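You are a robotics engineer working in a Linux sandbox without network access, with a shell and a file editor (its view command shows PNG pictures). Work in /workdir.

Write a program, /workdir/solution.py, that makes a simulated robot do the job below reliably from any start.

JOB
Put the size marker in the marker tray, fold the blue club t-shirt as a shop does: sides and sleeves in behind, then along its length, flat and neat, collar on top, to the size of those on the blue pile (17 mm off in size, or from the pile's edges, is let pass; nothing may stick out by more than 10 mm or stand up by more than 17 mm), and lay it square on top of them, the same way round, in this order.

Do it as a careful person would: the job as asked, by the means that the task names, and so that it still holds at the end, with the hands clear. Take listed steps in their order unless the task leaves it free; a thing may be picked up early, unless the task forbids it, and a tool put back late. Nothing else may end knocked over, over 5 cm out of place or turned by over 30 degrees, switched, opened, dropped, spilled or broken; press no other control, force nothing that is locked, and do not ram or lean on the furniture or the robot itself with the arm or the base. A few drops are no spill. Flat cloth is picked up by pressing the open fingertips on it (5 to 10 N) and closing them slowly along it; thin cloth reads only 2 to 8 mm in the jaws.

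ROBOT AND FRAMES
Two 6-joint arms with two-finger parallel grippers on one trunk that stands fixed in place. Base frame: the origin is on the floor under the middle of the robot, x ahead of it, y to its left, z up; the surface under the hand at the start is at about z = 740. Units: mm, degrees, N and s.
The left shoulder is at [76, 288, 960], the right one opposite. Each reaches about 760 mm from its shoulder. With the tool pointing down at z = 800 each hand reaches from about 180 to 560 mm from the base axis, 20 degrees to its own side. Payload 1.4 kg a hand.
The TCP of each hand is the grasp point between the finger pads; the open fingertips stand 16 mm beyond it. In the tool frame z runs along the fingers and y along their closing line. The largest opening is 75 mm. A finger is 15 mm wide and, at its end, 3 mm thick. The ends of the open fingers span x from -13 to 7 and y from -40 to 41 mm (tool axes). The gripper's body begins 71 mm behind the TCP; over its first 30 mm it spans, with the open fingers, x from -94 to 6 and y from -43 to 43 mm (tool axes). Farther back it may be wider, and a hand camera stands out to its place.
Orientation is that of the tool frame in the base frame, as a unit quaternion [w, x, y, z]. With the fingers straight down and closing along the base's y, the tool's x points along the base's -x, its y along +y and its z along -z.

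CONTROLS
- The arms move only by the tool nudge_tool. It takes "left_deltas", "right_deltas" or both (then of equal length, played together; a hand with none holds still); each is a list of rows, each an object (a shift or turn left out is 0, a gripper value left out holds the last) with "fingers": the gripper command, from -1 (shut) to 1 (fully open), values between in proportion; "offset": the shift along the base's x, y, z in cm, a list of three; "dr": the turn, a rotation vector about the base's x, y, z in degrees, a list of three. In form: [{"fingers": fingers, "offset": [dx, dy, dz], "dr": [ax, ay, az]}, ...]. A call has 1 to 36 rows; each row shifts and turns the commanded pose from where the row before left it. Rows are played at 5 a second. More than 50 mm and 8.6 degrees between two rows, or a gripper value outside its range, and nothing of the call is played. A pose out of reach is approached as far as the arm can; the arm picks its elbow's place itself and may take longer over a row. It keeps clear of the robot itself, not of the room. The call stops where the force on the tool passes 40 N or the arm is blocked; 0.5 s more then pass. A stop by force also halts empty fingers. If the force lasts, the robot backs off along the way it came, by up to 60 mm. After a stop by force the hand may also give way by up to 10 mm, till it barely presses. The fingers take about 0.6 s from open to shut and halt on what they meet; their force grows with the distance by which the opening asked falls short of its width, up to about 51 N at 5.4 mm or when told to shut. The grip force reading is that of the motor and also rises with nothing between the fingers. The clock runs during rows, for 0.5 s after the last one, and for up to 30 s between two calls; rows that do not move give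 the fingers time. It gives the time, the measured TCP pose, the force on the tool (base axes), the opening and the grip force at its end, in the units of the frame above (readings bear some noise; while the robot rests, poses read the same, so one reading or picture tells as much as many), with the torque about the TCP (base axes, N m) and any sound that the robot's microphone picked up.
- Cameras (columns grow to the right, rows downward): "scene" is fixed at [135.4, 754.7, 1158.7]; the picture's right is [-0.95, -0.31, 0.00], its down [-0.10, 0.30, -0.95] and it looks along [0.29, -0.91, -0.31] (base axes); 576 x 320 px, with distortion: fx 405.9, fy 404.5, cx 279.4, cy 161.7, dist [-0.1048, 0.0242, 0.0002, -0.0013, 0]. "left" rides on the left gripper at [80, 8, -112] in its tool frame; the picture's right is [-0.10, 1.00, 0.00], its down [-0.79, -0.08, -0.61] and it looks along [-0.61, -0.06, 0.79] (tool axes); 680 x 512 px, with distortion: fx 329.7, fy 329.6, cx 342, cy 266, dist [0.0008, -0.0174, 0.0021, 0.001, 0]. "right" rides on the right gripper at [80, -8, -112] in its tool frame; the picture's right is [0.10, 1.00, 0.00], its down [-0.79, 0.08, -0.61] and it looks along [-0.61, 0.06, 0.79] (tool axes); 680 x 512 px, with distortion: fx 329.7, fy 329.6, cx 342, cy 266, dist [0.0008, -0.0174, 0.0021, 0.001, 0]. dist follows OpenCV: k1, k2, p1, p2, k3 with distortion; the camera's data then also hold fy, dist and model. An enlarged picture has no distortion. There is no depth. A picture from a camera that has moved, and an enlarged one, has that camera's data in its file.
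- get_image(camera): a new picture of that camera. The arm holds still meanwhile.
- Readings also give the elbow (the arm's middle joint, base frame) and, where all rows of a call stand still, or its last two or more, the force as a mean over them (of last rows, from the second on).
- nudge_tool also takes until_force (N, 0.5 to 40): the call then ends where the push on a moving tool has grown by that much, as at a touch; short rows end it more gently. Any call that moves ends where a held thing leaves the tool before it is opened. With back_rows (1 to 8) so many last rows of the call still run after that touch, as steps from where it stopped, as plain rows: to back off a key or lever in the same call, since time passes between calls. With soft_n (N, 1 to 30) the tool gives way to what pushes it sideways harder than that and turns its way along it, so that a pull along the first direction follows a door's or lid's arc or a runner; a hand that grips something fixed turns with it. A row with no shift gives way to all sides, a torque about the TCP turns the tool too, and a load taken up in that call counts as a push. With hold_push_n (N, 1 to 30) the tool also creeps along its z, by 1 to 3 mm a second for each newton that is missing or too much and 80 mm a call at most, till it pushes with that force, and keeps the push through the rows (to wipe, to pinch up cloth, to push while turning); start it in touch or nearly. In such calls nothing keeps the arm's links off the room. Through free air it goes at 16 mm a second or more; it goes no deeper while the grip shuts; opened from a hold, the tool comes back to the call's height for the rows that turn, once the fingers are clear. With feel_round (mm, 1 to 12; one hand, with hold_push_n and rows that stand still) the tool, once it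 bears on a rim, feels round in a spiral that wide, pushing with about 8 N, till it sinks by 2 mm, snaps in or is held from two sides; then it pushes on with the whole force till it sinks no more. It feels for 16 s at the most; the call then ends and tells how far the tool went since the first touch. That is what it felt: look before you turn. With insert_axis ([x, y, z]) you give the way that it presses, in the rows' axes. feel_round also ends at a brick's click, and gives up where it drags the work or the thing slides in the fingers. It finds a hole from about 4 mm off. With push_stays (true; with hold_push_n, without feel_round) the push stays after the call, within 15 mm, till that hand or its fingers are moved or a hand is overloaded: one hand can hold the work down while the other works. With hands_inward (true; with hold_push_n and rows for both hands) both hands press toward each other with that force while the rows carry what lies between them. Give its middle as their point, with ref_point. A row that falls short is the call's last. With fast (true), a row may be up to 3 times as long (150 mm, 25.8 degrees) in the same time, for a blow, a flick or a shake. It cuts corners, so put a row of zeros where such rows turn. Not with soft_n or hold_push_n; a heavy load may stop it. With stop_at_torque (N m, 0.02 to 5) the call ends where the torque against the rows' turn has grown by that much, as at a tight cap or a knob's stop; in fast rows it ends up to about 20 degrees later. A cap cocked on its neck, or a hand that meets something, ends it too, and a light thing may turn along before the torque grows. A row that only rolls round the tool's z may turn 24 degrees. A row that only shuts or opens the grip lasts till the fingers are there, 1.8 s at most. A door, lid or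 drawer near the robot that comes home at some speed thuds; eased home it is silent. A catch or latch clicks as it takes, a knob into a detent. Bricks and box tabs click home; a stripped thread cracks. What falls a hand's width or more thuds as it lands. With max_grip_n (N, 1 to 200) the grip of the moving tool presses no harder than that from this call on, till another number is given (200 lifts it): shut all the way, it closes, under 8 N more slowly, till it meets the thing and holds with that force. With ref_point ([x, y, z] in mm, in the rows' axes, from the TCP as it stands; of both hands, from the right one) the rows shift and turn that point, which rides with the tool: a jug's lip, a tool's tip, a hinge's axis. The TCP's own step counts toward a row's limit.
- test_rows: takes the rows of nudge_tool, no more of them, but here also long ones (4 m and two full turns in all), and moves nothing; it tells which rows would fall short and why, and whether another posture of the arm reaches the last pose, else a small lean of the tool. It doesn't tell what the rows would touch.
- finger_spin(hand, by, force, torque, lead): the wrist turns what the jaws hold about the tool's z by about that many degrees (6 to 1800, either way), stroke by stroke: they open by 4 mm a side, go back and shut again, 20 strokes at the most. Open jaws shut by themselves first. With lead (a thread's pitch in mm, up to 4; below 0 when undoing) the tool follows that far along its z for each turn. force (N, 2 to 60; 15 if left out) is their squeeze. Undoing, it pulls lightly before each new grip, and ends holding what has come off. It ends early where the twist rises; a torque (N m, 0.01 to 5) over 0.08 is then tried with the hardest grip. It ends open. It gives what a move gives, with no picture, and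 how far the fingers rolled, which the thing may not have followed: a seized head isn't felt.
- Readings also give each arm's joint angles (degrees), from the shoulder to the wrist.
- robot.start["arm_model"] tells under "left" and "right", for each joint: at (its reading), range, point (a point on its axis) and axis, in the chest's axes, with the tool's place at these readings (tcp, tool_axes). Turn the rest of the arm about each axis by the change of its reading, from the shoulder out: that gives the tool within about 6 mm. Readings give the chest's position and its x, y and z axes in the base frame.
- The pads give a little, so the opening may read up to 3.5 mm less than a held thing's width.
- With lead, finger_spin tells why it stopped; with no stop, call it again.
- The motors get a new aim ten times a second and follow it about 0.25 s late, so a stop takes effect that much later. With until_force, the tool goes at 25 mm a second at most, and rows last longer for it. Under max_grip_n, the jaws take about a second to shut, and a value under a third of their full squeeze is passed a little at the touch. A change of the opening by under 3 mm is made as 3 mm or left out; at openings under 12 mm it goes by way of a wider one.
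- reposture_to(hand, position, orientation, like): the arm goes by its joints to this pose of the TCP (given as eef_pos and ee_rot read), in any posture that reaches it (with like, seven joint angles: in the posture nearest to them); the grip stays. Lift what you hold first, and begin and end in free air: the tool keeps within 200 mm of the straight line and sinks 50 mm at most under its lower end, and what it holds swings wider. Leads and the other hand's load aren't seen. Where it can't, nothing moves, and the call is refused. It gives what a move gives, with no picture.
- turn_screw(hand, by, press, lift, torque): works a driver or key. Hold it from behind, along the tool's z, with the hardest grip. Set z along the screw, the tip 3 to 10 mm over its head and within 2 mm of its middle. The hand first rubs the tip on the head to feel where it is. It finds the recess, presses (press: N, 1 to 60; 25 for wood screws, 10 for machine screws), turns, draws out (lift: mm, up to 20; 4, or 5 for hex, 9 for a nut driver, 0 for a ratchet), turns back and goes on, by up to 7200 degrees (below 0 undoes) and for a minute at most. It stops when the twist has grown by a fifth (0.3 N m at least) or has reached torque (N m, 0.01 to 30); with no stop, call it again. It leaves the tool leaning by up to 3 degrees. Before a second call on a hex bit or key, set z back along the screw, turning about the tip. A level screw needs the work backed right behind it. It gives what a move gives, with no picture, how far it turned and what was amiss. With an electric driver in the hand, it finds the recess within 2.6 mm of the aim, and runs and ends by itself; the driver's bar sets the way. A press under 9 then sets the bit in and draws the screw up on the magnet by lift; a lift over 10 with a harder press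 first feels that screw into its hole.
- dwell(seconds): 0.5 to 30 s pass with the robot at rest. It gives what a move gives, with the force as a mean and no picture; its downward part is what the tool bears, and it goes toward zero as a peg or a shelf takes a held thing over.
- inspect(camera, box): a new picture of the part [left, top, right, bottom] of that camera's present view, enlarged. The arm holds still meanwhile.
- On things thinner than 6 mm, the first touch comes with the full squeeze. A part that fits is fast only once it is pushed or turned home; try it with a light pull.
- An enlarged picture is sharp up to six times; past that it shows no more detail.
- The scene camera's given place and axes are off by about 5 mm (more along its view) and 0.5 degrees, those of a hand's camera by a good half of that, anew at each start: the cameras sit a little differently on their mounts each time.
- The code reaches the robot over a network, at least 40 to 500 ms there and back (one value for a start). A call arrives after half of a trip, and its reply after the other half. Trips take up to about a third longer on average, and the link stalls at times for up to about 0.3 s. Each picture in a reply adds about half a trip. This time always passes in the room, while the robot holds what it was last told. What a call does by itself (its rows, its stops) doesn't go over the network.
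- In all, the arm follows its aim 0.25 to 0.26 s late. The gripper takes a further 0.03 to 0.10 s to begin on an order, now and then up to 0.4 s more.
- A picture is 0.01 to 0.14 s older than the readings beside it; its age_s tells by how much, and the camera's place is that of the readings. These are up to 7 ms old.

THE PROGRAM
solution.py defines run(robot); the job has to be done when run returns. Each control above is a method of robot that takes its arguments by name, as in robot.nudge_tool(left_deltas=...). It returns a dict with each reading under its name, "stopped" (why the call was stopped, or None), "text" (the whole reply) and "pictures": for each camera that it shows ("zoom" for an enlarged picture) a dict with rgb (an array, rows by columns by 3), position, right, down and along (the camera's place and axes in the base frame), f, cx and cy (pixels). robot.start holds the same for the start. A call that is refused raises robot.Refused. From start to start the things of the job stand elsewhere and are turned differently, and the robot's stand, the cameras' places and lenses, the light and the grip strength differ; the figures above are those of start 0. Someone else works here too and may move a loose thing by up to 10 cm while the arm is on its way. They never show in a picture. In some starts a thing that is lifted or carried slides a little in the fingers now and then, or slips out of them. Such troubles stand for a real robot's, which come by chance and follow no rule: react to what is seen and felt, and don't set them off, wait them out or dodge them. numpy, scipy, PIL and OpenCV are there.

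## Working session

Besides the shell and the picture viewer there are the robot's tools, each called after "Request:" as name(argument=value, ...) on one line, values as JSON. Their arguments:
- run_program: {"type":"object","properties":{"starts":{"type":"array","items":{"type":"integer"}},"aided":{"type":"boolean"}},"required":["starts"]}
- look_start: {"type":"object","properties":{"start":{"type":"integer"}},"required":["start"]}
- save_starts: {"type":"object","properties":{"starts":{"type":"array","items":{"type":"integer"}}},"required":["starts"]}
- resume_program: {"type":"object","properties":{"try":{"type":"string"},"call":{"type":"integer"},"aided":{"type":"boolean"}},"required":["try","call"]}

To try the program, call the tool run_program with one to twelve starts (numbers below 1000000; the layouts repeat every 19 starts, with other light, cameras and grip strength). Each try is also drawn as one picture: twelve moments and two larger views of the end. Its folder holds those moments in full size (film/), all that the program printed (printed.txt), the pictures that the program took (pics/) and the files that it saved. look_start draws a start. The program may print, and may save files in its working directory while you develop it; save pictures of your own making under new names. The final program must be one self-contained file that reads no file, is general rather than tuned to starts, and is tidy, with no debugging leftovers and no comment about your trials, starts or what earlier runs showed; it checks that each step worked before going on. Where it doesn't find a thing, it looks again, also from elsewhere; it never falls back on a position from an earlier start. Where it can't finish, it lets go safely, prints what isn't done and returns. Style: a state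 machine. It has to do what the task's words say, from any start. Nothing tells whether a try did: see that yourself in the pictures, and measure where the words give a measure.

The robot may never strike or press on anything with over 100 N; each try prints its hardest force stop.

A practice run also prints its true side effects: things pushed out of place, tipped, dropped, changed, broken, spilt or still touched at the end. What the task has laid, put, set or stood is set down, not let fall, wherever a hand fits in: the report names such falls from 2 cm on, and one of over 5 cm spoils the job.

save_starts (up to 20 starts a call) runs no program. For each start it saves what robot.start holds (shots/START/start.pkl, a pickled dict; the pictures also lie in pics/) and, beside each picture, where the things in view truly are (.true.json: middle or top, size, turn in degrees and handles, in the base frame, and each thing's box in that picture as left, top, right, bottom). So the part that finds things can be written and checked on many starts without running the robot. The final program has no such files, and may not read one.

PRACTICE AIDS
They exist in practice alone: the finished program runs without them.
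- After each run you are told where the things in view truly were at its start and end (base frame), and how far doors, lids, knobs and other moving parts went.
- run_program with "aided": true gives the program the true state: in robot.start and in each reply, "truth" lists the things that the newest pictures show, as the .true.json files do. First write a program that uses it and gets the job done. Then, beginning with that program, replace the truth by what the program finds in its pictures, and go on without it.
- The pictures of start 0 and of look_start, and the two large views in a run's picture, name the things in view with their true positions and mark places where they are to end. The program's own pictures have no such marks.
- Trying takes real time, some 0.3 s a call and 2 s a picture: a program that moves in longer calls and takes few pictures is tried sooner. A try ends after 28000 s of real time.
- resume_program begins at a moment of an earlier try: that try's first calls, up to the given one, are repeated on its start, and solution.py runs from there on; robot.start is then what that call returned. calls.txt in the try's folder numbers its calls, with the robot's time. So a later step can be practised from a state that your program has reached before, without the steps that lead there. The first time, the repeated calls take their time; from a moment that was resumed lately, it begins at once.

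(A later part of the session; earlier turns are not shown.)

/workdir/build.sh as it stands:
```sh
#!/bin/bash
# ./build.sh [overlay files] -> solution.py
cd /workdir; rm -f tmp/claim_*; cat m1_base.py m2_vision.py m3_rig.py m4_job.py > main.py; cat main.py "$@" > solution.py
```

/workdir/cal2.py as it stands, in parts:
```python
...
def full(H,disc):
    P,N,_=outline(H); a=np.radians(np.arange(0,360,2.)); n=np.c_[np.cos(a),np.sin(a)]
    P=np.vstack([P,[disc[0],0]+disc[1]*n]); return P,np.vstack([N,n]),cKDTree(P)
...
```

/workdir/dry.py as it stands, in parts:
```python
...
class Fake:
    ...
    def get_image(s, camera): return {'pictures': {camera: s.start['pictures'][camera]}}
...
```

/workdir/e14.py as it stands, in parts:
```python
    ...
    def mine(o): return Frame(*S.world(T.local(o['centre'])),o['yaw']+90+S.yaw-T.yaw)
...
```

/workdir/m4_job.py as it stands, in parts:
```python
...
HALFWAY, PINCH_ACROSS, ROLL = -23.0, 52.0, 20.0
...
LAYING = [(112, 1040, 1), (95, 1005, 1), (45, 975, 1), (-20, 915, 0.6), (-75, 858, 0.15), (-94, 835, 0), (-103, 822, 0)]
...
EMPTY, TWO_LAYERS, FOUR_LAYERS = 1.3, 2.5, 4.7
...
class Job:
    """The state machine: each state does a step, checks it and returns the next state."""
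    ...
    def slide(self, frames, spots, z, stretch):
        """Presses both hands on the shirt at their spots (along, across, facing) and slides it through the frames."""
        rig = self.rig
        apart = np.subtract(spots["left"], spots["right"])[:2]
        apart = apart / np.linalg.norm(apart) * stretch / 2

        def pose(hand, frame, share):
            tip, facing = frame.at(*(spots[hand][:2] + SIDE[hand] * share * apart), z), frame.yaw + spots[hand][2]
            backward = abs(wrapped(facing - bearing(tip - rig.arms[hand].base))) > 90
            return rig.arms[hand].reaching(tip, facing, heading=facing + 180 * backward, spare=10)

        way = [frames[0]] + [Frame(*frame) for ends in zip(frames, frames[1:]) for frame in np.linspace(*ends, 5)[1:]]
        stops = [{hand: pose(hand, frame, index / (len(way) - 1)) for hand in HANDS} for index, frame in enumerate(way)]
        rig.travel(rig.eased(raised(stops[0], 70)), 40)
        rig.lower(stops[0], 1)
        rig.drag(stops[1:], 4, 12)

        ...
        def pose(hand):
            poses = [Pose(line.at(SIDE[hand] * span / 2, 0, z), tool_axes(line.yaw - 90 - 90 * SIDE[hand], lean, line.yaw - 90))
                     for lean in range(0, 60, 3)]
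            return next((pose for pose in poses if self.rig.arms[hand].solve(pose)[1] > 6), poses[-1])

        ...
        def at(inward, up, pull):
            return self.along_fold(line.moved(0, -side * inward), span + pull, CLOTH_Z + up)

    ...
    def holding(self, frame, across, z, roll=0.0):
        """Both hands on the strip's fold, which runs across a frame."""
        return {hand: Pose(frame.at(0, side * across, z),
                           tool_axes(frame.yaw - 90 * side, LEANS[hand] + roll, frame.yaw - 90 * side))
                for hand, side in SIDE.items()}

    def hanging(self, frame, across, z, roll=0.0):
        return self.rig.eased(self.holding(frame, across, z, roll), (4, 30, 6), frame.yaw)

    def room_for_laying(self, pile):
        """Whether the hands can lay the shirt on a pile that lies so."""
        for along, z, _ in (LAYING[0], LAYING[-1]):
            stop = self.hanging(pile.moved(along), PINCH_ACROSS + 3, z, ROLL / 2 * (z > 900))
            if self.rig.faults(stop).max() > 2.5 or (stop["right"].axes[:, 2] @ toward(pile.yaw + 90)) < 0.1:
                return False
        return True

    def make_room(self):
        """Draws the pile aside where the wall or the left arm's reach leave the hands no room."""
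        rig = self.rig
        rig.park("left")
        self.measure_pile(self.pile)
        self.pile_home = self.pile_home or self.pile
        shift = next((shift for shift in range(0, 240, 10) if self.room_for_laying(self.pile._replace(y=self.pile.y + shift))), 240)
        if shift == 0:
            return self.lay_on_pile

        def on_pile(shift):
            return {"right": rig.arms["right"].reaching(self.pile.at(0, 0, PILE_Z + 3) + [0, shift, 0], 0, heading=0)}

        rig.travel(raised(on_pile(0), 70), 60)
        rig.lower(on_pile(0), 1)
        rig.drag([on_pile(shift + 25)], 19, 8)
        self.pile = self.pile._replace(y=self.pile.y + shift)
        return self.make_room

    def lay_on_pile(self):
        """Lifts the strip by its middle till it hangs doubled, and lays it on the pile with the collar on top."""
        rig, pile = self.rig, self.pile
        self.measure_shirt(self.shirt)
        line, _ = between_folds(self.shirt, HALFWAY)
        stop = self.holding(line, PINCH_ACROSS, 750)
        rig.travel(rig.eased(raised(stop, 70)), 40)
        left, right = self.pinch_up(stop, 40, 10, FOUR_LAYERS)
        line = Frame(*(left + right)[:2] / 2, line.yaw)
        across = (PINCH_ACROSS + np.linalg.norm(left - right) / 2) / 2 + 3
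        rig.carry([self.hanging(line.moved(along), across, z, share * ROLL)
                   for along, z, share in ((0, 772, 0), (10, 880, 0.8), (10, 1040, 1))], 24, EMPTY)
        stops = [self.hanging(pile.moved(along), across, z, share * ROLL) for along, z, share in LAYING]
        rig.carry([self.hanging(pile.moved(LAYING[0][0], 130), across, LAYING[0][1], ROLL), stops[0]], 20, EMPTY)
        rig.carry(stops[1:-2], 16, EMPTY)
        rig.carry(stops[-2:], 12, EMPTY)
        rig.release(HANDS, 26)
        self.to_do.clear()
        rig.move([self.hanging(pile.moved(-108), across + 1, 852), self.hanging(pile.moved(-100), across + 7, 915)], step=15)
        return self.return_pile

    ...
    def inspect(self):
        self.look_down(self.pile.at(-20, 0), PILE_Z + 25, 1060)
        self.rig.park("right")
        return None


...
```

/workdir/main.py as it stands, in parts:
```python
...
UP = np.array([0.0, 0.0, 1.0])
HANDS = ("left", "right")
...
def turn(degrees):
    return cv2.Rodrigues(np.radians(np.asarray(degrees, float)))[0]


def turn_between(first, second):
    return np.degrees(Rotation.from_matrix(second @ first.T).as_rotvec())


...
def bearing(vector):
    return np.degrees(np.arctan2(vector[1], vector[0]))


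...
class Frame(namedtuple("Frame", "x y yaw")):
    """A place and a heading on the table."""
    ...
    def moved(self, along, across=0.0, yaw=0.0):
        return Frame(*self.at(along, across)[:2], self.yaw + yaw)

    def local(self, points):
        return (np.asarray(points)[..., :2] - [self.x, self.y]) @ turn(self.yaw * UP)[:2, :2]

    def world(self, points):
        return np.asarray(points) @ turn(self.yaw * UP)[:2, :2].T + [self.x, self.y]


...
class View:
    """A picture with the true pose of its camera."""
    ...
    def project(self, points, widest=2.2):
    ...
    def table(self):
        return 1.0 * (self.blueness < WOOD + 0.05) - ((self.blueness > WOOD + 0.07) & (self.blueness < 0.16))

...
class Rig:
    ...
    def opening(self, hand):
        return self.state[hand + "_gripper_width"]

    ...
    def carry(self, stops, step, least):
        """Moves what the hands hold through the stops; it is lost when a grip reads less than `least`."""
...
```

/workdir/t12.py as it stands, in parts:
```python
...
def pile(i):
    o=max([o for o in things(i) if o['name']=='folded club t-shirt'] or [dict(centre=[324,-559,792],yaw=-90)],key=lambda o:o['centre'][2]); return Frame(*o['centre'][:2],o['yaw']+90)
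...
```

```bash
cd /workdir && python3 - <<'EOF'
s=open('m4_job.py').read()
a=s.index("    def room_for_laying"); b=s.index("    def make_room")
s=s[:a]+'''    def room_for_laying(self, pile):
        """Whether the hands can lay the shirt on a pile that lies so, without turning far from how they should."""
        for (along, z, share), most in ((LAYING[0], (8, 42, 10)), (LAYING[-1], (2, 42, 6))):
            place = (pile.moved(along), PINCH_ACROSS + 3, z, share * ROLL)
            wanted, eased = self.holding(*place), self.hanging(*place)
            turns = np.array([turn_between(wanted[hand].axes, eased[hand].axes) for hand in HANDS]) @ turn(pile.yaw * UP)
            if (np.abs(turns) > most).any():
                return False
        return True

'''+s[b:]
s=s.replace("""        stops = [{hand: pose(hand, frame, index / (len(way) - 1)) for hand in HANDS} for index, frame in enumerate(way)]
""","""        stops = [rig.eased({hand: pose(hand, frame, index / (len(way) - 1)) for hand in HANDS})
                 for index, frame in enumerate(way)]
""")
s=s.replace("""        rig.carry([self.hanging(pile.moved(LAYING[0][0], 130), across, LAYING[0][1], ROLL), stops[0]], 20, EMPTY)
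""","""        over = [self.hanging(Frame(*frame), across, LAYING[0][1], ROLL)
                for frame in np.linspace(line.moved(10), pile.moved(LAYING[0][0]), 6)[1:]]
        rig.carry(over, 20, EMPTY)
""")
open('m4_job.py','w').write(s)
EOF
./build.sh; time python3 dry.py | grep -v Done
```

```text
== 0 calls 90 rows 908 cpu 3 room 2 shift 40 wall 212 |[0. 0. 0.] [ -4. -14.  -1.] |[0. 0. 0.] [-0.  0.  0.] |[0. 0. 0.] [0. 0. 0.]
== 1 calls 86 rows 874 cpu 3 room 2 shift 20 wall 200 |[0. 0. 0.] [ -0. -22.  -1.] |[0. 0. 0.] [-3. 10.  2.] |[ 0. 13. -2.] [-1. 15.  1.]
== 2 calls 85 rows 862 cpu 3 room 2 shift 20 wall 210 |[0. 0. 0.] [ -7. -23.  -6.] |[0. 0. 0.] [-0. -1. -0.] |[ 0.  9. -1.] [-0. 25.  0.]
== 3 calls 80 rows 837 cpu 3 room 1 shift 0 wall 244 |[-0. -8.  0.] [ -0. -16.  -0.] |[0. 0. 0.] [0. 0. 0.] |[0. 0. 0.] [0. 0. 0.]
== 4 calls 79 rows 855 cpu 3 room 1 shift 0 wall 251 |[ -1. -24.   1.] [ -0. -23.  -0.] |[0. 0. 0.] [0. 0. 0.] |[0. 0. 0.] [0. 0. 0.]
== 5 calls 90 rows 914 cpu 3 room 2 shift 60 wall 213 |[0. 0. 0.] [ -3. -14.  -1.] |[0. 0. 0.] [0. 0. 0.] |[ 1. 26. -3.] [ 0.  7. -0.]
== 6 calls 90 rows 915 cpu 4 room 2 shift 50 wall 211 |[-0. -2.  0.] [ -6. -41.  -9.] |[0. 0. 0.] [0. 0. 0.] |[0. 0. 0.] [-0. 34.  0.]
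== 7 calls 79 rows 841 cpu 3 room 1 shift 0 wall 289 |[-0. -4.  0.] [  0. -11.  -0.] |[0. 0. 0.] [0. 0. 0.] |[0. 0. 0.] [0. 0. 0.]
== 8 calls 91 rows 963 cpu 5 room 2 shift 210 wall 351 |[ -1. -32.   1.] [ -1. -20.  -2.] |[0. 0. 0.] [-1. 11. -1.] |[0. 0. 0.] [-0. 13. -1.] lay_on_pile[  6.  -2.  21.  29. 140.  30.]
== 9 calls 80 rows 851 cpu 3 room 1 shift 0 wall 241 |[0. 0. 0.] [ -0. -19.  -0.] |[0. 0. 0.] [0. 0. 0.] |[0. 0. 0.] [0. 0. 0.]
== 10 calls 84 rows 870 cpu 3 room 2 shift 10 wall 213 |[ -1. -26.   1.] [ -6. -35.  -8.] |[0. 0. 0.] [0. 0. 0.] |[0. 0. 0.] [0. 0. 0.]
== 11 calls 78 rows 828 cpu 3 room 1 shift 0 wall 198 |[-0. -2.  0.] [ -5. -20.  -0.] |[0. 0. 0.] [-2. 10. -0.] |[ 0.  3. -1.] [-1. 13.  1.] lay_on_pile[  6.  -1.  21.  20.   1. 117.]
== 12 calls 84 rows 871 cpu 3 room 2 shift 10 wall 219 |[ -1. -37.   2.] [ -4. -41.  -7.] |[0. 0. 0.] [0. 0. 0.] |[0. 0. 0.] [0. 0. 0.]
== 13 calls 80 rows 843 cpu 3 room 1 shift 0 wall 243 |[0. 0. 0.] [ -0. -16.  -0.] |[0. 0. 0.] [0. 0. 0.] |[ 0. 32. -1.] [-0. 30.  0.]
== 14 calls 90 rows 938 cpu 4 room 2 shift 100 wall 257 |[ -1. -41.   2.] [ -0. -19.  -0.] |[0. 0. 0.] [0. 0. 0.] |[0. 0. 0.] [0. 0. 0.]
== 15 calls 89 rows 908 cpu 3 room 2 shift 30 wall 215 |[-0. -6.  0.] [ -3. -18.  -1.] |[0. 0. 0.] [0. 0. 0.] |[0. 0. 0.] [0. 0. 0.]
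== 16 calls 78 rows 834 cpu 3 room 1 shift 0 wall 216 |[0. 0. 0.] [ -4. -13.  -1.] |[0. 0. 0.] [0. 0. 0.] |[0. 0. 0.] [0. 0. 0.]
== 17 calls 78 rows 838 cpu 3 room 1 shift 0 wall 215 |[0. 0. 0.] [ -0. -21.  -1.] |[0. 0. 0.] [-0.  3. -0.] |[ 0.  7. -1.] [0. 0. 0.]
== 18 calls 78 rows 840 cpu 3 room 1 shift 0 wall 214 |[0. 0. 0.] [ -1. -21.  -2.] |[0. 0. 0.] [-0.  9. -1.] |[ 0.  8. -1.] [-0.  8. -1.] lay_on_pile[  9.  -0.  21.  19.  14. 117.]
real	0m59.615s
user	0m58.555s
sys	0m0.728s
```

```bash
cd /workdir && cat > dev2.py <<'EOF'


# ---------------------------------------------------------------- dev only
import time, pickle, os, sys, json, traceback
np.set_printoptions(precision=1, suppress=True, linewidth=200)
_log = open('log.txt', 'a')
def log(*a): _log.write(' '.join(str(x) for x in a)+'\n'); _log.flush()
print = lambda *a: log('PRINT', *a)
def I(x): return np.round(np.array(x, float)).astype(int).tolist()
def shirt_truth(sh):
    c = np.array(sh['own_corners'])[:, :2]; v = (c[0]-c[1])+(c[3]-c[2]); return Frame(*c.mean(0), bearing(v)-90).moved(226-173.5)
def stack():
    f, out = sys._getframe(2), []
    while f:
        if f.f_code.co_name not in ('play', 'move', 'run', 'f', 'g', '<lambda>', '<listcomp>', '<dictcomp>', '<module>') and isinstance(f.f_locals.get('self'), (Job, Rig)): out.append(f.f_code.co_name)
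        f = f.f_back
    return '/'.join(out[::-1][:1]+out[::-1][1:][-2:])
class Spy:
    def __init__(s, r): s.r = r; s.start = r.start; s.Refused = r.Refused; s.n = 0; s.seen = {}; s.piles = []; s.note(r.start); s.first = dict(s.seen)
    def note(s, r):
        for o in r.get('truth') or []: s.seen[o['name']] = o
        P = [o for o in r.get('truth') or [] if o['name'] == 'folded club t-shirt']
        if len(P) >= 3: s.piles = sorted(P, key=lambda o: -o['centre'][2])
    def __getattr__(s, k):
        def f(**kw):
            t = time.time(); r = getattr(s.r, k)(**kw); s.n += 1; s.note(r)
            if k == 'nudge_tool':
                rig = s.job.rig; msg = f"{s.n} [{stack()}] t={r['time_s']} rt={time.time()-t:.0f} {'STOP '+r['stopped'][:70] if r['stopped'] else ''}"; old = rig.state; rig.state = r
                for h in HANDS:
                    if h+'_deltas' in kw: msg += f" | {h[0]} {I(rig.pose(h).tip)} F{I(r[h+'_ft_force'])} w{r[h+'_gripper_width']}"
                rig.state = old; log(msg)
                for l in r['text'].split('\n'):
                    if not (l.startswith(('left_', 'right_', 'chest', 'time_s', 'stopped in')) or 'allow a turn' in l or 'stops so far' in l): log('     !', l[:170])
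            return r
        return f
def variant():
    for k in range(100):
        try: os.close(os.open('/workdir/tmp/claim_%d' % k, os.O_CREAT | os.O_EXCL)); return k
        except FileExistsError: pass
def after(cls, name):
    def deco(hook):
        f = getattr(cls, name)
        def g(self, *a, **k):
            r = f(self, *a, **k)
            try: hook(self, r, *a, **k)
            except Exception: log('HOOK', name, traceback.format_exc()[-400:])
            return r
        g.__name__ = name; setattr(cls, name, g)
    return deco
def fresh(J): J.robot.get_image(camera='scene'); return J.robot.seen.get('blue club t-shirt')
def frame_of(J, o): return Frame(*J.mine(o['centre']), o['yaw']+90+J.dyaw)
def picture(views, F, R, z, s=.6, R2=None):
    P = F.world(np.stack(np.meshgrid(np.arange(R, -R, -s), np.arange(R2 or R, -(R2 or R), -s), indexing='ij'), -1)); G = np.dstack([P, np.full(P.shape[:2], z)]); out = np.zeros(G.shape, np.float32); W = np.zeros(G.shape[:2], np.float32)+1e-9
    for v in views:
        px = v.project(G).astype(np.float32); d = v.centre-G; w = (d[..., 2]/np.linalg.norm(d, axis=2))**12*cv2.remap(cv2.erode(v.clear, np.ones((3, 3)), borderValue=0).astype(np.float32), px[..., 0], px[..., 1], cv2.INTER_LINEAR)
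        out += cv2.remap(v.rgb, px[..., 0], px[..., 1], cv2.INTER_LINEAR)*w[..., None]; W += w
    return np.ascontiguousarray((255*(out/W[..., None]/255)**.7).astype(np.uint8)[..., ::-1])
def zoom(J, p, name, half=60):
    if not hasattr(J, 'sv'): J.sv = View(J.robot.start['pictures']['scene'])
    u = J.sv.project(np.array([p]))[0]; x, y = np.clip(u[0], half, 576-half), np.clip(u[1], half*.56, 320-half*.56)
    im = J.robot.inspect(camera='scene', box=[int(x-half), int(y-half*.55), int(x+half), int(y+half*.55)])['pictures']['zoom']['rgb']
    cv2.imwrite(name+'.png', (255*(np.asarray(im)/255.)**.7).astype(np.uint8)[..., ::-1])
def tips(J, F, tag):
    o = fresh(J)
    if o: log('TIPS', tag, 'own', I(F.local(J.mine(np.array(o['own_corners']))).ravel()), 'neck', I(F.local(J.mine(o['neck']))), 'top', o['top_z'], 'mid', o['centre'][2], 'corners', I(F.local(J.mine(np.array(o['corners']))).ravel()))
def piles(J, tag):
    if J.robot.piles: log('PILES', tag, *[I(np.r_[J.pile.local(J.mine(o['centre'])), o['yaw']+90+J.dyaw-J.pile.yaw]) for o in J.robot.piles], 'from home', I(np.array(J.robot.piles[0]['centre'][:2])-J.robot.first['folded club t-shirt']['centre'][:2]))
@after(Job, 'survey')
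def _(J, r):
    S = J.shirt.frame; o = J.robot.first.get('blue club t-shirt'); log('SURVEY', np.array(S), np.array(J.rig.table), 'misfit', J.rig.misfits, *[J.rig.arms[h].errors for h in HANDS])
    if o: T = shirt_truth(o); J.mine = lambda p: S.world(T.local(np.array(p, float))); J.dyaw = S.yaw-T.yaw; log('  off', np.array(S)-T)
@after(Rig, 'calibrate')
def _(rig, r, *a): rig.misfits = r[1]
@after(Rig, 'look_from')
def _(rig, r, *a): rig.last = r
@after(Job, 'seek')
def _(J, r, name, *a):
    o = J.robot.piles[0] if name == 'pile' and J.robot.piles else J.robot.seen.get({'tray': 'marker tray'}.get(name, name))
    log('SEEK', name, np.array(r[0]), o and np.array(r[0][:3])-frame_of(J, o), 'wall', round(r[0][1]-J.rig.table.right))
    if name == 'pile': piles(J, 'seen')
@after(Job, 'measure_shirt')
def _(J, r, guess):
    J.nm = getattr(J, 'nm', 0)+1; log('FOUND', J.nm, np.array(J.shirt.frame), J.shirt.folds.ravel(), 'off', np.array(J.shirt.frame)-guess.frame); n = len(J.shirt.folds); F = J.shirt.frame
    cv2.imwrite(f'v{4 if abs(F.yaw) < 45 and n == 2 else n+1}.png', picture(J.rig.last, F.moved(0, 0, -90), 300 if n < 2 else 170, 746, 1, 300))
    o = J.robot.seen.get('blue club t-shirt')
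    if o: log('TIPS', f'm{n}', 'own', I(F.local(J.mine(np.array(o['own_corners']))).ravel()), 'neck', I(F.local(J.mine(o['neck']))), 'top', o['top_z'])
@after(Job, 'corrected')
def _(J, r, stop, views): log('  hover', *[r[h].tip[:2]-stop[h].tip[:2] for h in r])
@after(Rig, 'lower')
def _(rig, r, stop, *a): log('  lowered', *[rig.pose(h).tip-stop[h].tip for h in stop])
@after(Job, 'pinch_up')
def _(J, r, stop, *a): log('PINCH', *[(I(J.shirt.frame.local(stop[h].tip)), I(J.shirt.frame.local(p)), J.rig.opening(h)) for h, p in zip(HANDS, r)])
@after(Rig, 'carry')
def _(rig, r, stops, *a):
    J = rig.robot.job
    if 'left' in stops[0] and rig.pose('left').tip[2] > 1000 and hasattr(J, 'mine'):
        l, r = rig.pose('left').tip, rig.pose('right').tip; tips(J, Frame(*(l+r)[:2]/2, bearing(l-r)-90), 'hang')
@after(Job, 'lay_on_pile')
def _(J, r):
    if hasattr(J, 'mine'): tips(J, J.pile, 'laid')
def end_views(J):
    F = J.pile
    if hasattr(J, 'mine'): fresh(J); F = frame_of(J, J.robot.piles[0]); tips(J, F, 'end'); piles(J, 'end')
    im = picture(J.rig.last, F, 170, 820); c = int(170/.6); a, b = int(114.5/.6), int(94.5/.6); cv2.rectangle(im, (c-b, c-a), (c+b, c+a), (0, 255, 255), 1); cv2.imwrite('v6.png', im)
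    v = J.rig.last[0]; pickle.dump(dict(view={k: x for k, x in v.__dict__.items() if k not in ('red', 'blueness')}, pile=tuple(F)), open('end.pkl', 'wb'))
    zoom(J, F.at(0, 0, 800), 's6', 50)
@after(Job, 'inspect')
def _(J, r): end_views(J)
VARIANTS = [{}]
def run(robot):
    spy = Spy(robot); V = VARIANTS[variant() % len(VARIANTS)]; globals().update(V); log('KIND', ' '.join(f'{k[:6]}={v}' for k, v in V.items())); spy.job = J = Job(spy)
    try: J.run()
    except Exception: log('CRASH', traceback.format_exc())
EOF
./build.sh dev2.py && python3 -c "exec(open('/workdir/solution.py').read())" && rm -f log.txt
```

```text
(no output)
```

Request:
run_program(starts=[8,14,5,3], aided=true)

```text
start 8: the program ran to its end; ended at 407 s after 179 calls; force stops 0; side effects: none; picture: runs/032_start8/film.png
truly, at the start (base frame, mm): size marker middle [279.0, -558.0, 812.0], turned -90.0 degrees; tray top [555.0, -525.0, 744.0], turned -90.0 degrees; blue club t-shirt middle [437.0, -112.0, 742.0], its own corners (two of the hem, then the upper outer ends) [[184.0, 19.0, 742.0], [232.0, -310.0, 742.0], [587.0, -345.0, 743.0], [514.0, 154.0, 743.0]], the middle of its top edge [638.0, -83.0, 742.0], 100% lying open; folded club t-shirt middle [324.0, -559.0, 792.0], turned -90.0 degrees; folded club t-shirt middle [332.0, -554.0, 771.0], turned -89.0 degrees; folded club t-shirt middle [324.0, -562.0, 750.0], turned -92.0 degrees
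truly, at the end (base frame, mm): size marker middle [555.0, -526.0, 754.0], turned 0.0 degrees; tray top [555.0, -525.0, 744.0], turned -90.0 degrees; blue club t-shirt middle [303.0, -540.0, 819.0], its own corners (two of the hem, then the upper outer ends) [[375.0, -516.0, 808.0], [350.0, -571.0, 811.0], [346.0, -489.0, 825.0], [363.0, -556.0, 803.0]], the middle of its top edge [434.0, -546.0, 804.0], 29% lying open; folded club t-shirt middle [322.0, -544.0, 792.0], turned -89.0 degrees; folded club t-shirt middle [330.0, -541.0, 771.0], turned -88.0 degrees; folded club t-shirt middle [326.0, -541.0, 750.0], turned -89.0 degrees

start 14: the program ran to its end; ended at 315 s after 158 calls; force stops 0; side effects: none; picture: runs/032_start14/film.png
truly, at the start (base frame, mm): size marker middle [348.0, -388.0, 812.0], turned -96.0 degrees; tray top [605.0, -375.0, 744.0], turned -90.0 degrees; blue club t-shirt middle [530.0, 53.0, 742.0], its own corners (two of the hem, then the upper outer ends) [[273.0, 177.0, 742.0], [331.0, -151.0, 742.0], [686.0, -176.0, 743.0], [600.0, 321.0, 743.0]], the middle of its top edge [730.0, 88.0, 742.0], 100% lying open; folded club t-shirt middle [393.0, -393.0, 792.0], turned -96.0 degrees; folded club t-shirt middle [399.0, -393.0, 771.0], turned -95.0 degrees; folded club t-shirt middle [393.0, -400.0, 750.0], turned -97.0 degrees; marker tray middle [605.0, -375.0, 748.0], turned -90.0 degrees
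truly, at the end (base frame, mm): size marker middle [603.0, -375.0, 754.0], turned 2.0 degrees; tray top [605.0, -375.0, 744.0], turned -90.0 degrees; blue club t-shirt middle [373.0, -379.0, 818.0], its own corners (two of the hem, then the upper outer ends) [[436.0, -371.0, 809.0], [451.0, -423.0, 806.0], [430.0, -333.0, 830.0], [432.0, -402.0, 807.0]], the middle of its top edge [486.0, -416.0, 804.0], 27% lying open; folded club t-shirt middle [390.0, -387.0, 792.0], turned -97.0 degrees; folded club t-shirt middle [396.0, -388.0, 771.0], turned -96.0 degrees; folded club t-shirt middle [390.0, -387.0, 750.0], turned -96.0 degrees

start 5: the program ran to its end; ended at 357 s after 202 calls; force stops 0; side effects: cs pile was pushed out of place; picture: runs/032_start5/film.png
truly, at the start (base frame, mm): size marker middle [255.0, -299.0, 812.0], turned -87.0 degrees; tray top [505.0, -275.0, 744.0], turned -90.0 degrees; blue club t-shirt middle [429.0, 168.0, 742.0], its own corners (two of the hem, then the upper outer ends) [[202.0, 340.0, 742.0], [194.0, 7.0, 742.0], [538.0, -87.0, 743.0], [550.0, 417.0, 743.0]], the middle of its top edge [632.0, 163.0, 742.0], 100% lying open; folded club t-shirt middle [300.0, -297.0, 792.0], turned -87.0 degrees; folded club t-shirt middle [307.0, -289.0, 771.0], turned -86.0 degrees; folded club t-shirt middle [302.0, -297.0, 750.0], turned -88.0 degrees; marker tray middle [505.0, -275.0, 748.0], turned -90.0 degrees
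truly, at the end (base frame, mm): size marker middle [502.0, -275.0, 754.0], turned 0.0 degrees; tray top [505.0, -275.0, 744.0], turned -90.0 degrees; blue club t-shirt middle [490.0, 52.0, 748.0], its own corners (two of the hem, then the upper outer ends) [[268.0, 71.0, 742.0], [270.0, 62.0, 764.0], [603.0, 87.0, 745.0], [591.0, -25.0, 741.0]], the middle of its top edge [686.0, 36.0, 742.0], 42% lying open; folded club t-shirt middle [284.0, -63.0, 792.0], turned -88.0 degrees; folded club t-shirt middle [288.0, -66.0, 771.0], turned -86.0 degrees; folded club t-shirt middle [283.0, -75.0, 750.0], turned -88.0 degrees; marker tray middle [505.0, -275.0, 748.0], turned -90.0 degrees

start 3: the program ran to its end; ended at 349 s after 180 calls; force stops 0; side effects: none; picture: runs/032_start3/film.png
truly, at the start (base frame, mm): size marker middle [292.0, -254.0, 812.0], turned -92.0 degrees; tray top [555.0, -325.0, 744.0], turned -90.0 degrees; blue club t-shirt middle [484.0, 123.0, 742.0], its own corners (two of the hem, then the upper outer ends) [[275.0, 318.0, 742.0], [234.0, -13.0, 742.0], [566.0, -141.0, 743.0], [629.0, 359.0, 743.0]], the middle of its top edge [685.0, 98.0, 742.0], 100% lying open; folded club t-shirt middle [337.0, -256.0, 792.0], turned -92.0 degrees; folded club t-shirt middle [343.0, -252.0, 771.0], turned -90.0 degrees; folded club t-shirt middle [337.0, -260.0, 750.0], turned -93.0 degrees; marker tray middle [555.0, -325.0, 748.0], turned -90.0 degrees
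truly, at the end (base frame, mm): size marker middle [562.0, -327.0, 754.0], turned -1.0 degrees; tray top [555.0, -325.0, 744.0], turned -90.0 degrees; blue club t-shirt middle [331.0, -260.0, 816.0], its own corners (two of the hem, then the upper outer ends) [[412.0, -187.0, 804.0], [358.0, -315.0, 804.0], [415.0, -281.0, 813.0], [403.0, -281.0, 803.0]], the middle of its top edge [459.0, -247.0, 804.0], 32% lying open; folded club t-shirt middle [345.0, -257.0, 792.0], turned -91.0 degrees; folded club t-shirt middle [348.0, -252.0, 771.0], turned -90.0 degrees; folded club t-shirt middle [341.0, -260.0, 750.0], turned -93.0 degrees; marker tray middle [555.0, -325.0, 748.0], turned -90.0 degrees
```

```bash
cd /workdir; cut -c1-220 runs/032_start3/log.txt | grep -v "look_from\|/park/"
```

```text
KIND 
SURVEY [485.4 117.2  -7.8] [ 175.4  881.4 -514.8  441.2] misfit [0.7 0.5 0.8 0.7 0.5 0.9 0.5 1.3 0.7 0.9 1.1 1.2] [-0.2  0.5 -0.6 -2.4 -0.7 -2.   4.2 -0.9  5.8 -0.1 -1.4 -0.1 -5.2 -0.3  3.6 -0.1 -0.3 -0. ] [ 0.2  0.8  0.
  off [ 7.3 -7.  -0.7]
SEEK pile [ 341.  -263.4   -1.8] [ 1.2 -2.1  0.8] wall 251
HOOK seek n.py", line 1231, in piles
    if J.robot.piles: log('PILES', tag, *[I(np.r_[J.pile.local(J.mine(o['centre'])), o['yaw']+90+J.dyaw-J.pile.yaw]) for o in J.robot.piles], 'from home', I(np.array(J.robot.piles[0]['centre'][:2])-J.robot.first['folded 
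                                                  ^^^^^^^^^^^^
AttributeError: 'NoneType' object has no attribute 'local'

SEEK tray [ 559.9 -334.5    0. ] [ 3.  -1.5  0.7] wall 178
SEEK size marker [ 299.7 -259.1   -4.   802. ] [ 4.9 -0.4 -1.3] wall 254
61 [move_marker/lower] t=102.7 rt=1  | r [293, -256, 835] F[0, -1, 1] w64.0
62 [move_marker/lower] t=103.9 rt=1  | r [300, -257, 808] F[0, 0, 2] w64.0
  lowered [ 2.6 -1.4 -1.1]
63 [move_marker/set_fingers] t=106.4 rt=5  | r [299, -257, 807] F[-2, 0, 1] w37.4
64 [move_marker/carry] t=108.1 rt=3 STOP stopped in row 4 (right hand): the held thing left the tool; the comma | r [304, -257, 877] F[-1, 0, -1] w17.6
PRINT move_marker: what the fingers held has slipped out
65 [let_go] t=109.9 rt=2  | r [293, -257, 809] F[-1, -1, 1] w0.0
66 [let_go/release/set_fingers] t=111.3 rt=3  | l [214, 299, 940] F[0, -1, 0] w60.2 | r [291, -256, 808] F[0, 0, 1] w60.2
67 [let_go] t=112.8 rt=3  | l [214, 299, 940] F[0, 0, 0] w60.2 | r [303, -257, 878] F[0, -1, -1] w60.2
SEEK size marker [ 357.  -263.7   -4.   802. ] [ 3.3 -1.2  0.7] wall 249
77 [move_marker/lower] t=129.1 rt=1  | r [350, -265, 836] F[0, 0, 2] w64.0
78 [move_marker/lower] t=130.3 rt=1  | r [358, -261, 807] F[1, 0, 6] w64.0
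  lowered [ 1.9  1.5 -1.8]
79 [move_marker/set_fingers] t=132.7 rt=5  | r [357, -261, 806] F[1, 1, 2] w37.8
80 [move_marker/carry] t=137.6 rt=8  | r [561, -335, 822] F[0, 0, 1] w37.8
82 [move_marker/carry] t=139.1 rt=2  | r [567, -334, 777] F[-1, 0, 1] w37.8
83 [move_marker/carry] t=140.5 rt=2  | r [565, -334, 753] F[-2, 0, 0] w37.8
84 [move_marker/release/set_fingers] t=141.7 rt=1  | r [566, -334, 753] F[0, 0, 2] w55.4
85 [move_marker] t=143.2 rt=1  | r [570, -334, 828] F[0, 0, -2] w55.4
SEEK tray [ 559.9 -334.5    0. ] [ 3.  -1.5  0.7] wall 178
FOUND 1 [485.3 116.9  -7.8] [] off [-0.1 -0.3  0. ]
TIPS m0 own [-225, 168, -225, -166, 120, -252, 121, 252] neck [209, 0] top 748.0
94 [turn_shirt/slide/travel] t=159.8 rt=4  | l [648, 197, 813] F[-6, 0, 0] w40.0 | r [302, 28, 815] F[0, 0, 1] w39.4
95 [turn_shirt/slide/lower] t=160.8 rt=1  | l [645, 194, 769] F[-1, 1, 1] w40.0 | r [302, 29, 766] F[0, 0, 1] w39.4
96 [turn_shirt/slide/lower] t=162.1 rt=3  | l [649, 195, 744] F[0, 1, 1] w40.0 | r [304, 34, 745] F[0, 0, 2] w39.7
  lowered [ 1.7 -0.9  1.2] [2.2 2.6 1.5]
97 [turn_shirt/drag/press] t=170.0 rt=49  | l [385, 289, 739] F[4, 2, 8] w40.0 | r [527, -64, 745] F[-1, 1, 5] w39.4
98 [turn_shirt/drag/press] t=171.4 rt=8  | l [354, 279, 739] F[3, 1, 6] w40.0 | r [560, -46, 746] F[-1, 0, 5] w39.4
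99 [turn_shirt/slide/drag] t=172.7 rt=6  | l [353, 278, 776] F[0, 0, -1] w40.0 | r [564, -44, 777] F[-1, 1, -2] w39.4
FOUND 2 [451.7 124.4  89. ] [] off [ 1.3 -2.3  4. ]
TIPS m0 own [-224, 167, -221, -166, 119, -250, 124, 253] neck [209, 1] top 747.0
105 [fold_side/travel] t=187.5 rt=4  | l [357, 310, 814] F[0, 0, 0] w35.8 | r [357, -92, 817] F[0, 0, 1] w35.5
  hover [ 2.4 -2.4] [3.3 3. ]
108 [fold_side/pinch_up/lower] t=188.9 rt=1  | l [368, 309, 767] F[0, 0, 1] w35.8 | r [360, -83, 766] F[1, 0, 1] w35.5
109 [fold_side/pinch_up/lower] t=190.0 rt=2  | l [370, 309, 745] F[0, 0, 2] w35.8 | r [361, -84, 746] F[0, 0, 1] w35.5
  lowered [ 3.7 -0.6  2. ] [1.2 1.6 3.3]
110 [fold_side/pinch/press] t=193.2 rt=27  | l [371, 311, 738] F[0, -2, 11] w2.9 | r [363, -84, 743] F[-3, -1, 7] w2.9
PINCH ([184, 89], [185, 84], 2.9) ([-211, 88], [-210, 85], 2.9)
111 [fold_side/carry] t=196.4 rt=29  | l [556, 310, 926] F[-4, -1, -1] w2.9 | r [544, -86, 926] F[-5, -2, -1] w2.9
112 [fold_side/carry] t=200.7 rt=28  | l [307, 311, 751] F[0, -1, -1] w2.9 | r [305, -88, 750] F[2, 2, 0] w2.9
113 [fold_side/release/set_fingers] t=202.0 rt=8  | l [310, 311, 751] F[-1, 0, 0] w21.8 | r [306, -90, 750] F[0, 0, -1] w21.8
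114 [fold_side] t=203.8 rt=8  | l [301, 312, 822] F[1, 1, -2] w21.8 | r [291, -81, 822] F[1, 0, -1] w21.8
FOUND 3 [373.5 121.3  90.3] [90.4 80.7] off [-2.5 -4.4  1.3]
TIPS m1 own [-219, 33, -220, -167, 127, -251, 120, -71] neck [208, 2] top 767.0
119 [fold_side/travel] t=214.3 rt=5  | l [447, 303, 815] F[0, 0, 1] w35.8 | r [458, -94, 814] F[0, 0, 0] w35.8
  hover [5.5 0.8] [2.5 2.8]
122 [fold_side/pinch_up/lower] t=215.7 rt=2  | l [456, 309, 767] F[0, -1, 1] w35.8 | r [467, -89, 766] F[-1, 0, 0] w35.8
123 [fold_side/pinch_up/lower] t=216.7 rt=2  | l [457, 308, 745] F[0, 0, 1] w35.8 | r [466, -87, 747] F[1, 0, 1] w35.8
  lowered [ 1.7 -0.5  2.1] [1.9 2.5 4.2]
124 [fold_side/pinch/press] t=220.3 rt=24  | l [458, 310, 738] F[-1, -1, 8] w3.2 | r [467, -89, 742] F[1, 2, 11] w2.2
125 [fold_side/pinch_up/press] t=223.0 rt=20  | r [471, -88, 743] F[-1, 0, 7] w36.2
126 [fold_side/pinch_up/lower] t=223.8 rt=6  | r [465, -90, 759] F[0, 1, 0] w36.2
127 [fold_side/pinch_up/lower] t=224.8 rt=7  | r [462, -90, 752] F[-2, -2, 1] w36.2
  lowered [-3.  -0.9  9.1]
128 [fold_side/pinch/press] t=228.4 rt=25  | r [464, -91, 742] F[3, 2, 14] w3.2
PINCH ([187, -83], [189, -85], 3.2) ([-211, -90], [-213, -89], 3.2)
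129 [fold_side/carry] t=231.5 rt=22  | l [301, 309, 906] F[1, 0, 0] w2.9 | r [304, -92, 900] F[2, 2, 0] w3.2
130 [fold_side/carry] t=234.9 rt=19  | l [441, 310, 753] F[-3, 0, 0] w2.9 | r [449, -93, 756] F[-4, -1, 1] w3.2
131 [fold_side/release/set_fingers] t=236.6 rt=9  | l [443, 310, 753] F[0, 0, -1] w22.1 | r [448, -92, 757] F[0, -1, 1] w22.1
132 [fold_side] t=238.4 rt=7  | l [469, 311, 820] F[0, 0, -1] w22.1 | r [475, -91, 819] F[0, 0, -1] w22.1
FOUND 4 [377.2 119.   92.4] [ 88.5  87.8 -90.4  96. ] off [-6.4 -2.3  2.1]
TIPS m2 own [-220, 30, -218, -28, 130, 47, 119, -74] neck [207, 2] top 767.0
137 [turn_strip/slide/travel] t=248.7 rt=3  | l [334, 247, 818] F[-1, 0, 2] w39.7 | r [419, 13, 821] F[-3, -4, 0] w40.0
138 [turn_strip/slide/lower] t=249.7 rt=1  | l [335, 247, 770] F[0, -1, 0] w39.7 | r [417, 8, 771] F[0, 0, 1] w40.0
139 [turn_strip/slide/lower] t=250.8 rt=3  | l [338, 248, 746] F[0, 0, 2] w39.7 | r [417, 10, 747] F[-1, 0, 1] w40.0
  lowered [ 1.4  0.9 -0.2] [-0.2 -1.   0.7]
140 [turn_strip/drag/press] t=258.6 rt=55  | l [575, 132, 745] F[-4, 3, 3] w39.7 | r [362, 4, 745] F[3, 3, 5] w39.7
141 [turn_strip/drag/press] t=260.8 rt=11  | l [604, 63, 745] F[-6, 3, 6] w39.7 | r [361, -10, 745] F[1, 2, 5] w39.7
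142 [turn_strip/slide/drag] t=262.1 rt=6  | l [606, 61, 776] F[0, 0, -1] w39.7 | r [360, -14, 779] F[1, 0, -2] w40.0
SEEK pile [ 348.3 -264.1   -1.8] [ 0.6 -1.7 -0.1] wall 249
PILES seen [7, 1, 0] [10, 6, 1] [3, -2, -2] from home [8, 3]
FOUND 5 [475.8  26.9   0.9] [ 89.2  87.1 -89.4  92.4] off [ 5.8  6.9 -5.1]
TIPS m2 own [-223, 27, -221, -36, 129, 47, 114, -73] neck [203, -1] top 766.0
151 [lay_on_pile/travel] t=281.3 rt=2  | l [450, 76, 820] F[0, 1, 2] w39.7 | r [452, -34, 823] F[0, 0, 1] w40.0
152 [lay_on_pile/pinch_up/lower] t=282.3 rt=1  | l [452, 76, 773] F[0, 0, 1] w39.7 | r [456, -27, 774] F[-1, 0, 0] w40.0
153 [lay_on_pile/pinch_up/lower] t=283.3 rt=2  | l [455, 75, 754] F[0, 0, 2] w39.7 | r [456, -27, 753] F[-1, -1, 1] w40.0
  lowered [ 2.7 -1.1  3.8] [2.6 1.5 2.6]
154 [lay_on_pile/pinch/press] t=291.6 rt=52  | l [459, 63, 744] F[0, 2, 12] w7.0 | r [456, -27, 744] F[-3, -3, 12] w3.2
155 [lay_on_pile/pinch_up/press] t=294.2 rt=16  | r [461, -25, 745] F[0, -1, 10] w40.0
156 [lay_on_pile/pinch_up/lower] t=295.0 rt=4  | r [454, -28, 764] F[1, 1, -1] w40.3
157 [lay_on_pile/pinch_up/lower] t=295.8 rt=3  | r [449, -30, 758] F[-4, -2, 1] w40.3
  lowered [-4.9 -2.   8. ]
158 [lay_on_pile/pinch/press] t=304.6 rt=42  | r [454, -30, 744] F[-3, -2, 15] w3.2
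159 [lay_on_pile/pinch_up/press] t=307.3 rt=14  | r [454, -29, 744] F[3, 1, 14] w39.4
160 [lay_on_pile/pinch_up/lower] t=308.1 rt=5  | r [453, -28, 762] F[1, 1, 0] w40.0
161 [lay_on_pile/pinch_up/lower] t=308.9 rt=4  | r [450, -29, 760] F[-2, -2, 2] w40.0
  lowered [-3.5 -1.2 10.2]
162 [lay_on_pile/pinch/press] t=311.5 rt=12 STOP stopped in row 8 (right hand): the held thing left the tool; the comma | r [453, -29, 746] F[2, 2, 7] w27.8
163 [lay_on_pile/pinch/set_fingers] t=317.3 rt=39  | r [454, -29, 746] F[-1, 0, 5] w3.8
PINCH ([-23, 49], [-16, 35], 6.7) ([-23, -55], [-23, -56], 3.8)
164 [lay_on_pile/carry] t=320.8 rt=36  | l [471, 69, 1034] F[0, -1, -1] w6.7 | r [468, -31, 1041] F[-3, -1, -2] w3.8
TIPS hang own [-20, 47, -44, -62, 1, -5, -7, -41] neck [7, -2] top 1060.0 mid 938.0 corners [71, -65, 22, 92, -52, 54, -77, -58]
166 [lay_on_pile/carry] t=325.2 rt=42  | l [450, -214, 1043] F[-4, 3, -1] w6.7 | r [455, -323, 1034] F[1, 2, 1] w3.8
TIPS hang own [-9, 60, -40, -61, 2, -6, -1, -23] neck [8, 33] top 1053.0 mid 937.0 corners [37, -85, 51, 101, -45, 76, -49, -64]
168 [lay_on_pile/carry] t=329.7 rt=36  | l [280, -211, 862] F[1, 0, 1] w6.7 | r [271, -312, 860] F[1, -1, 0] w3.8
169 [lay_on_pile/carry] t=331.6 rt=17  | l [249, -210, 823] F[0, 0, 1] w6.7 | r [245, -313, 821] F[2, 0, 2] w3.8
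170 [lay_on_pile/release/set_fingers] t=332.8 rt=11  | l [249, -210, 822] F[0, 0, 2] w25.6 | r [245, -314, 820] F[-2, 0, 1] w25.9
171 [lay_on_pile] t=335.0 rt=13  | l [252, -203, 910] F[0, -1, -1] w25.6 | r [251, -321, 914] F[0, 0, -1] w25.9
TIPS laid own [65, 73, 13, -56, 70, -21, 58, -21] neck [113, 14] top 842.0 mid 816.0 corners [97, -94, 91, 109, -114, 84, -112, -83]
TIPS end own [66, 71, 14, -58, 70, -23, 58, -23] neck [114, 12] top 842.0 mid 816.0 corners [98, -96, 92, 108, -113, 82, -112, -85]
PILES end [-1, 2, 0] [2, 7, 1] [-5, -1, -2] from home [8, 3]
PRINT Done.
```

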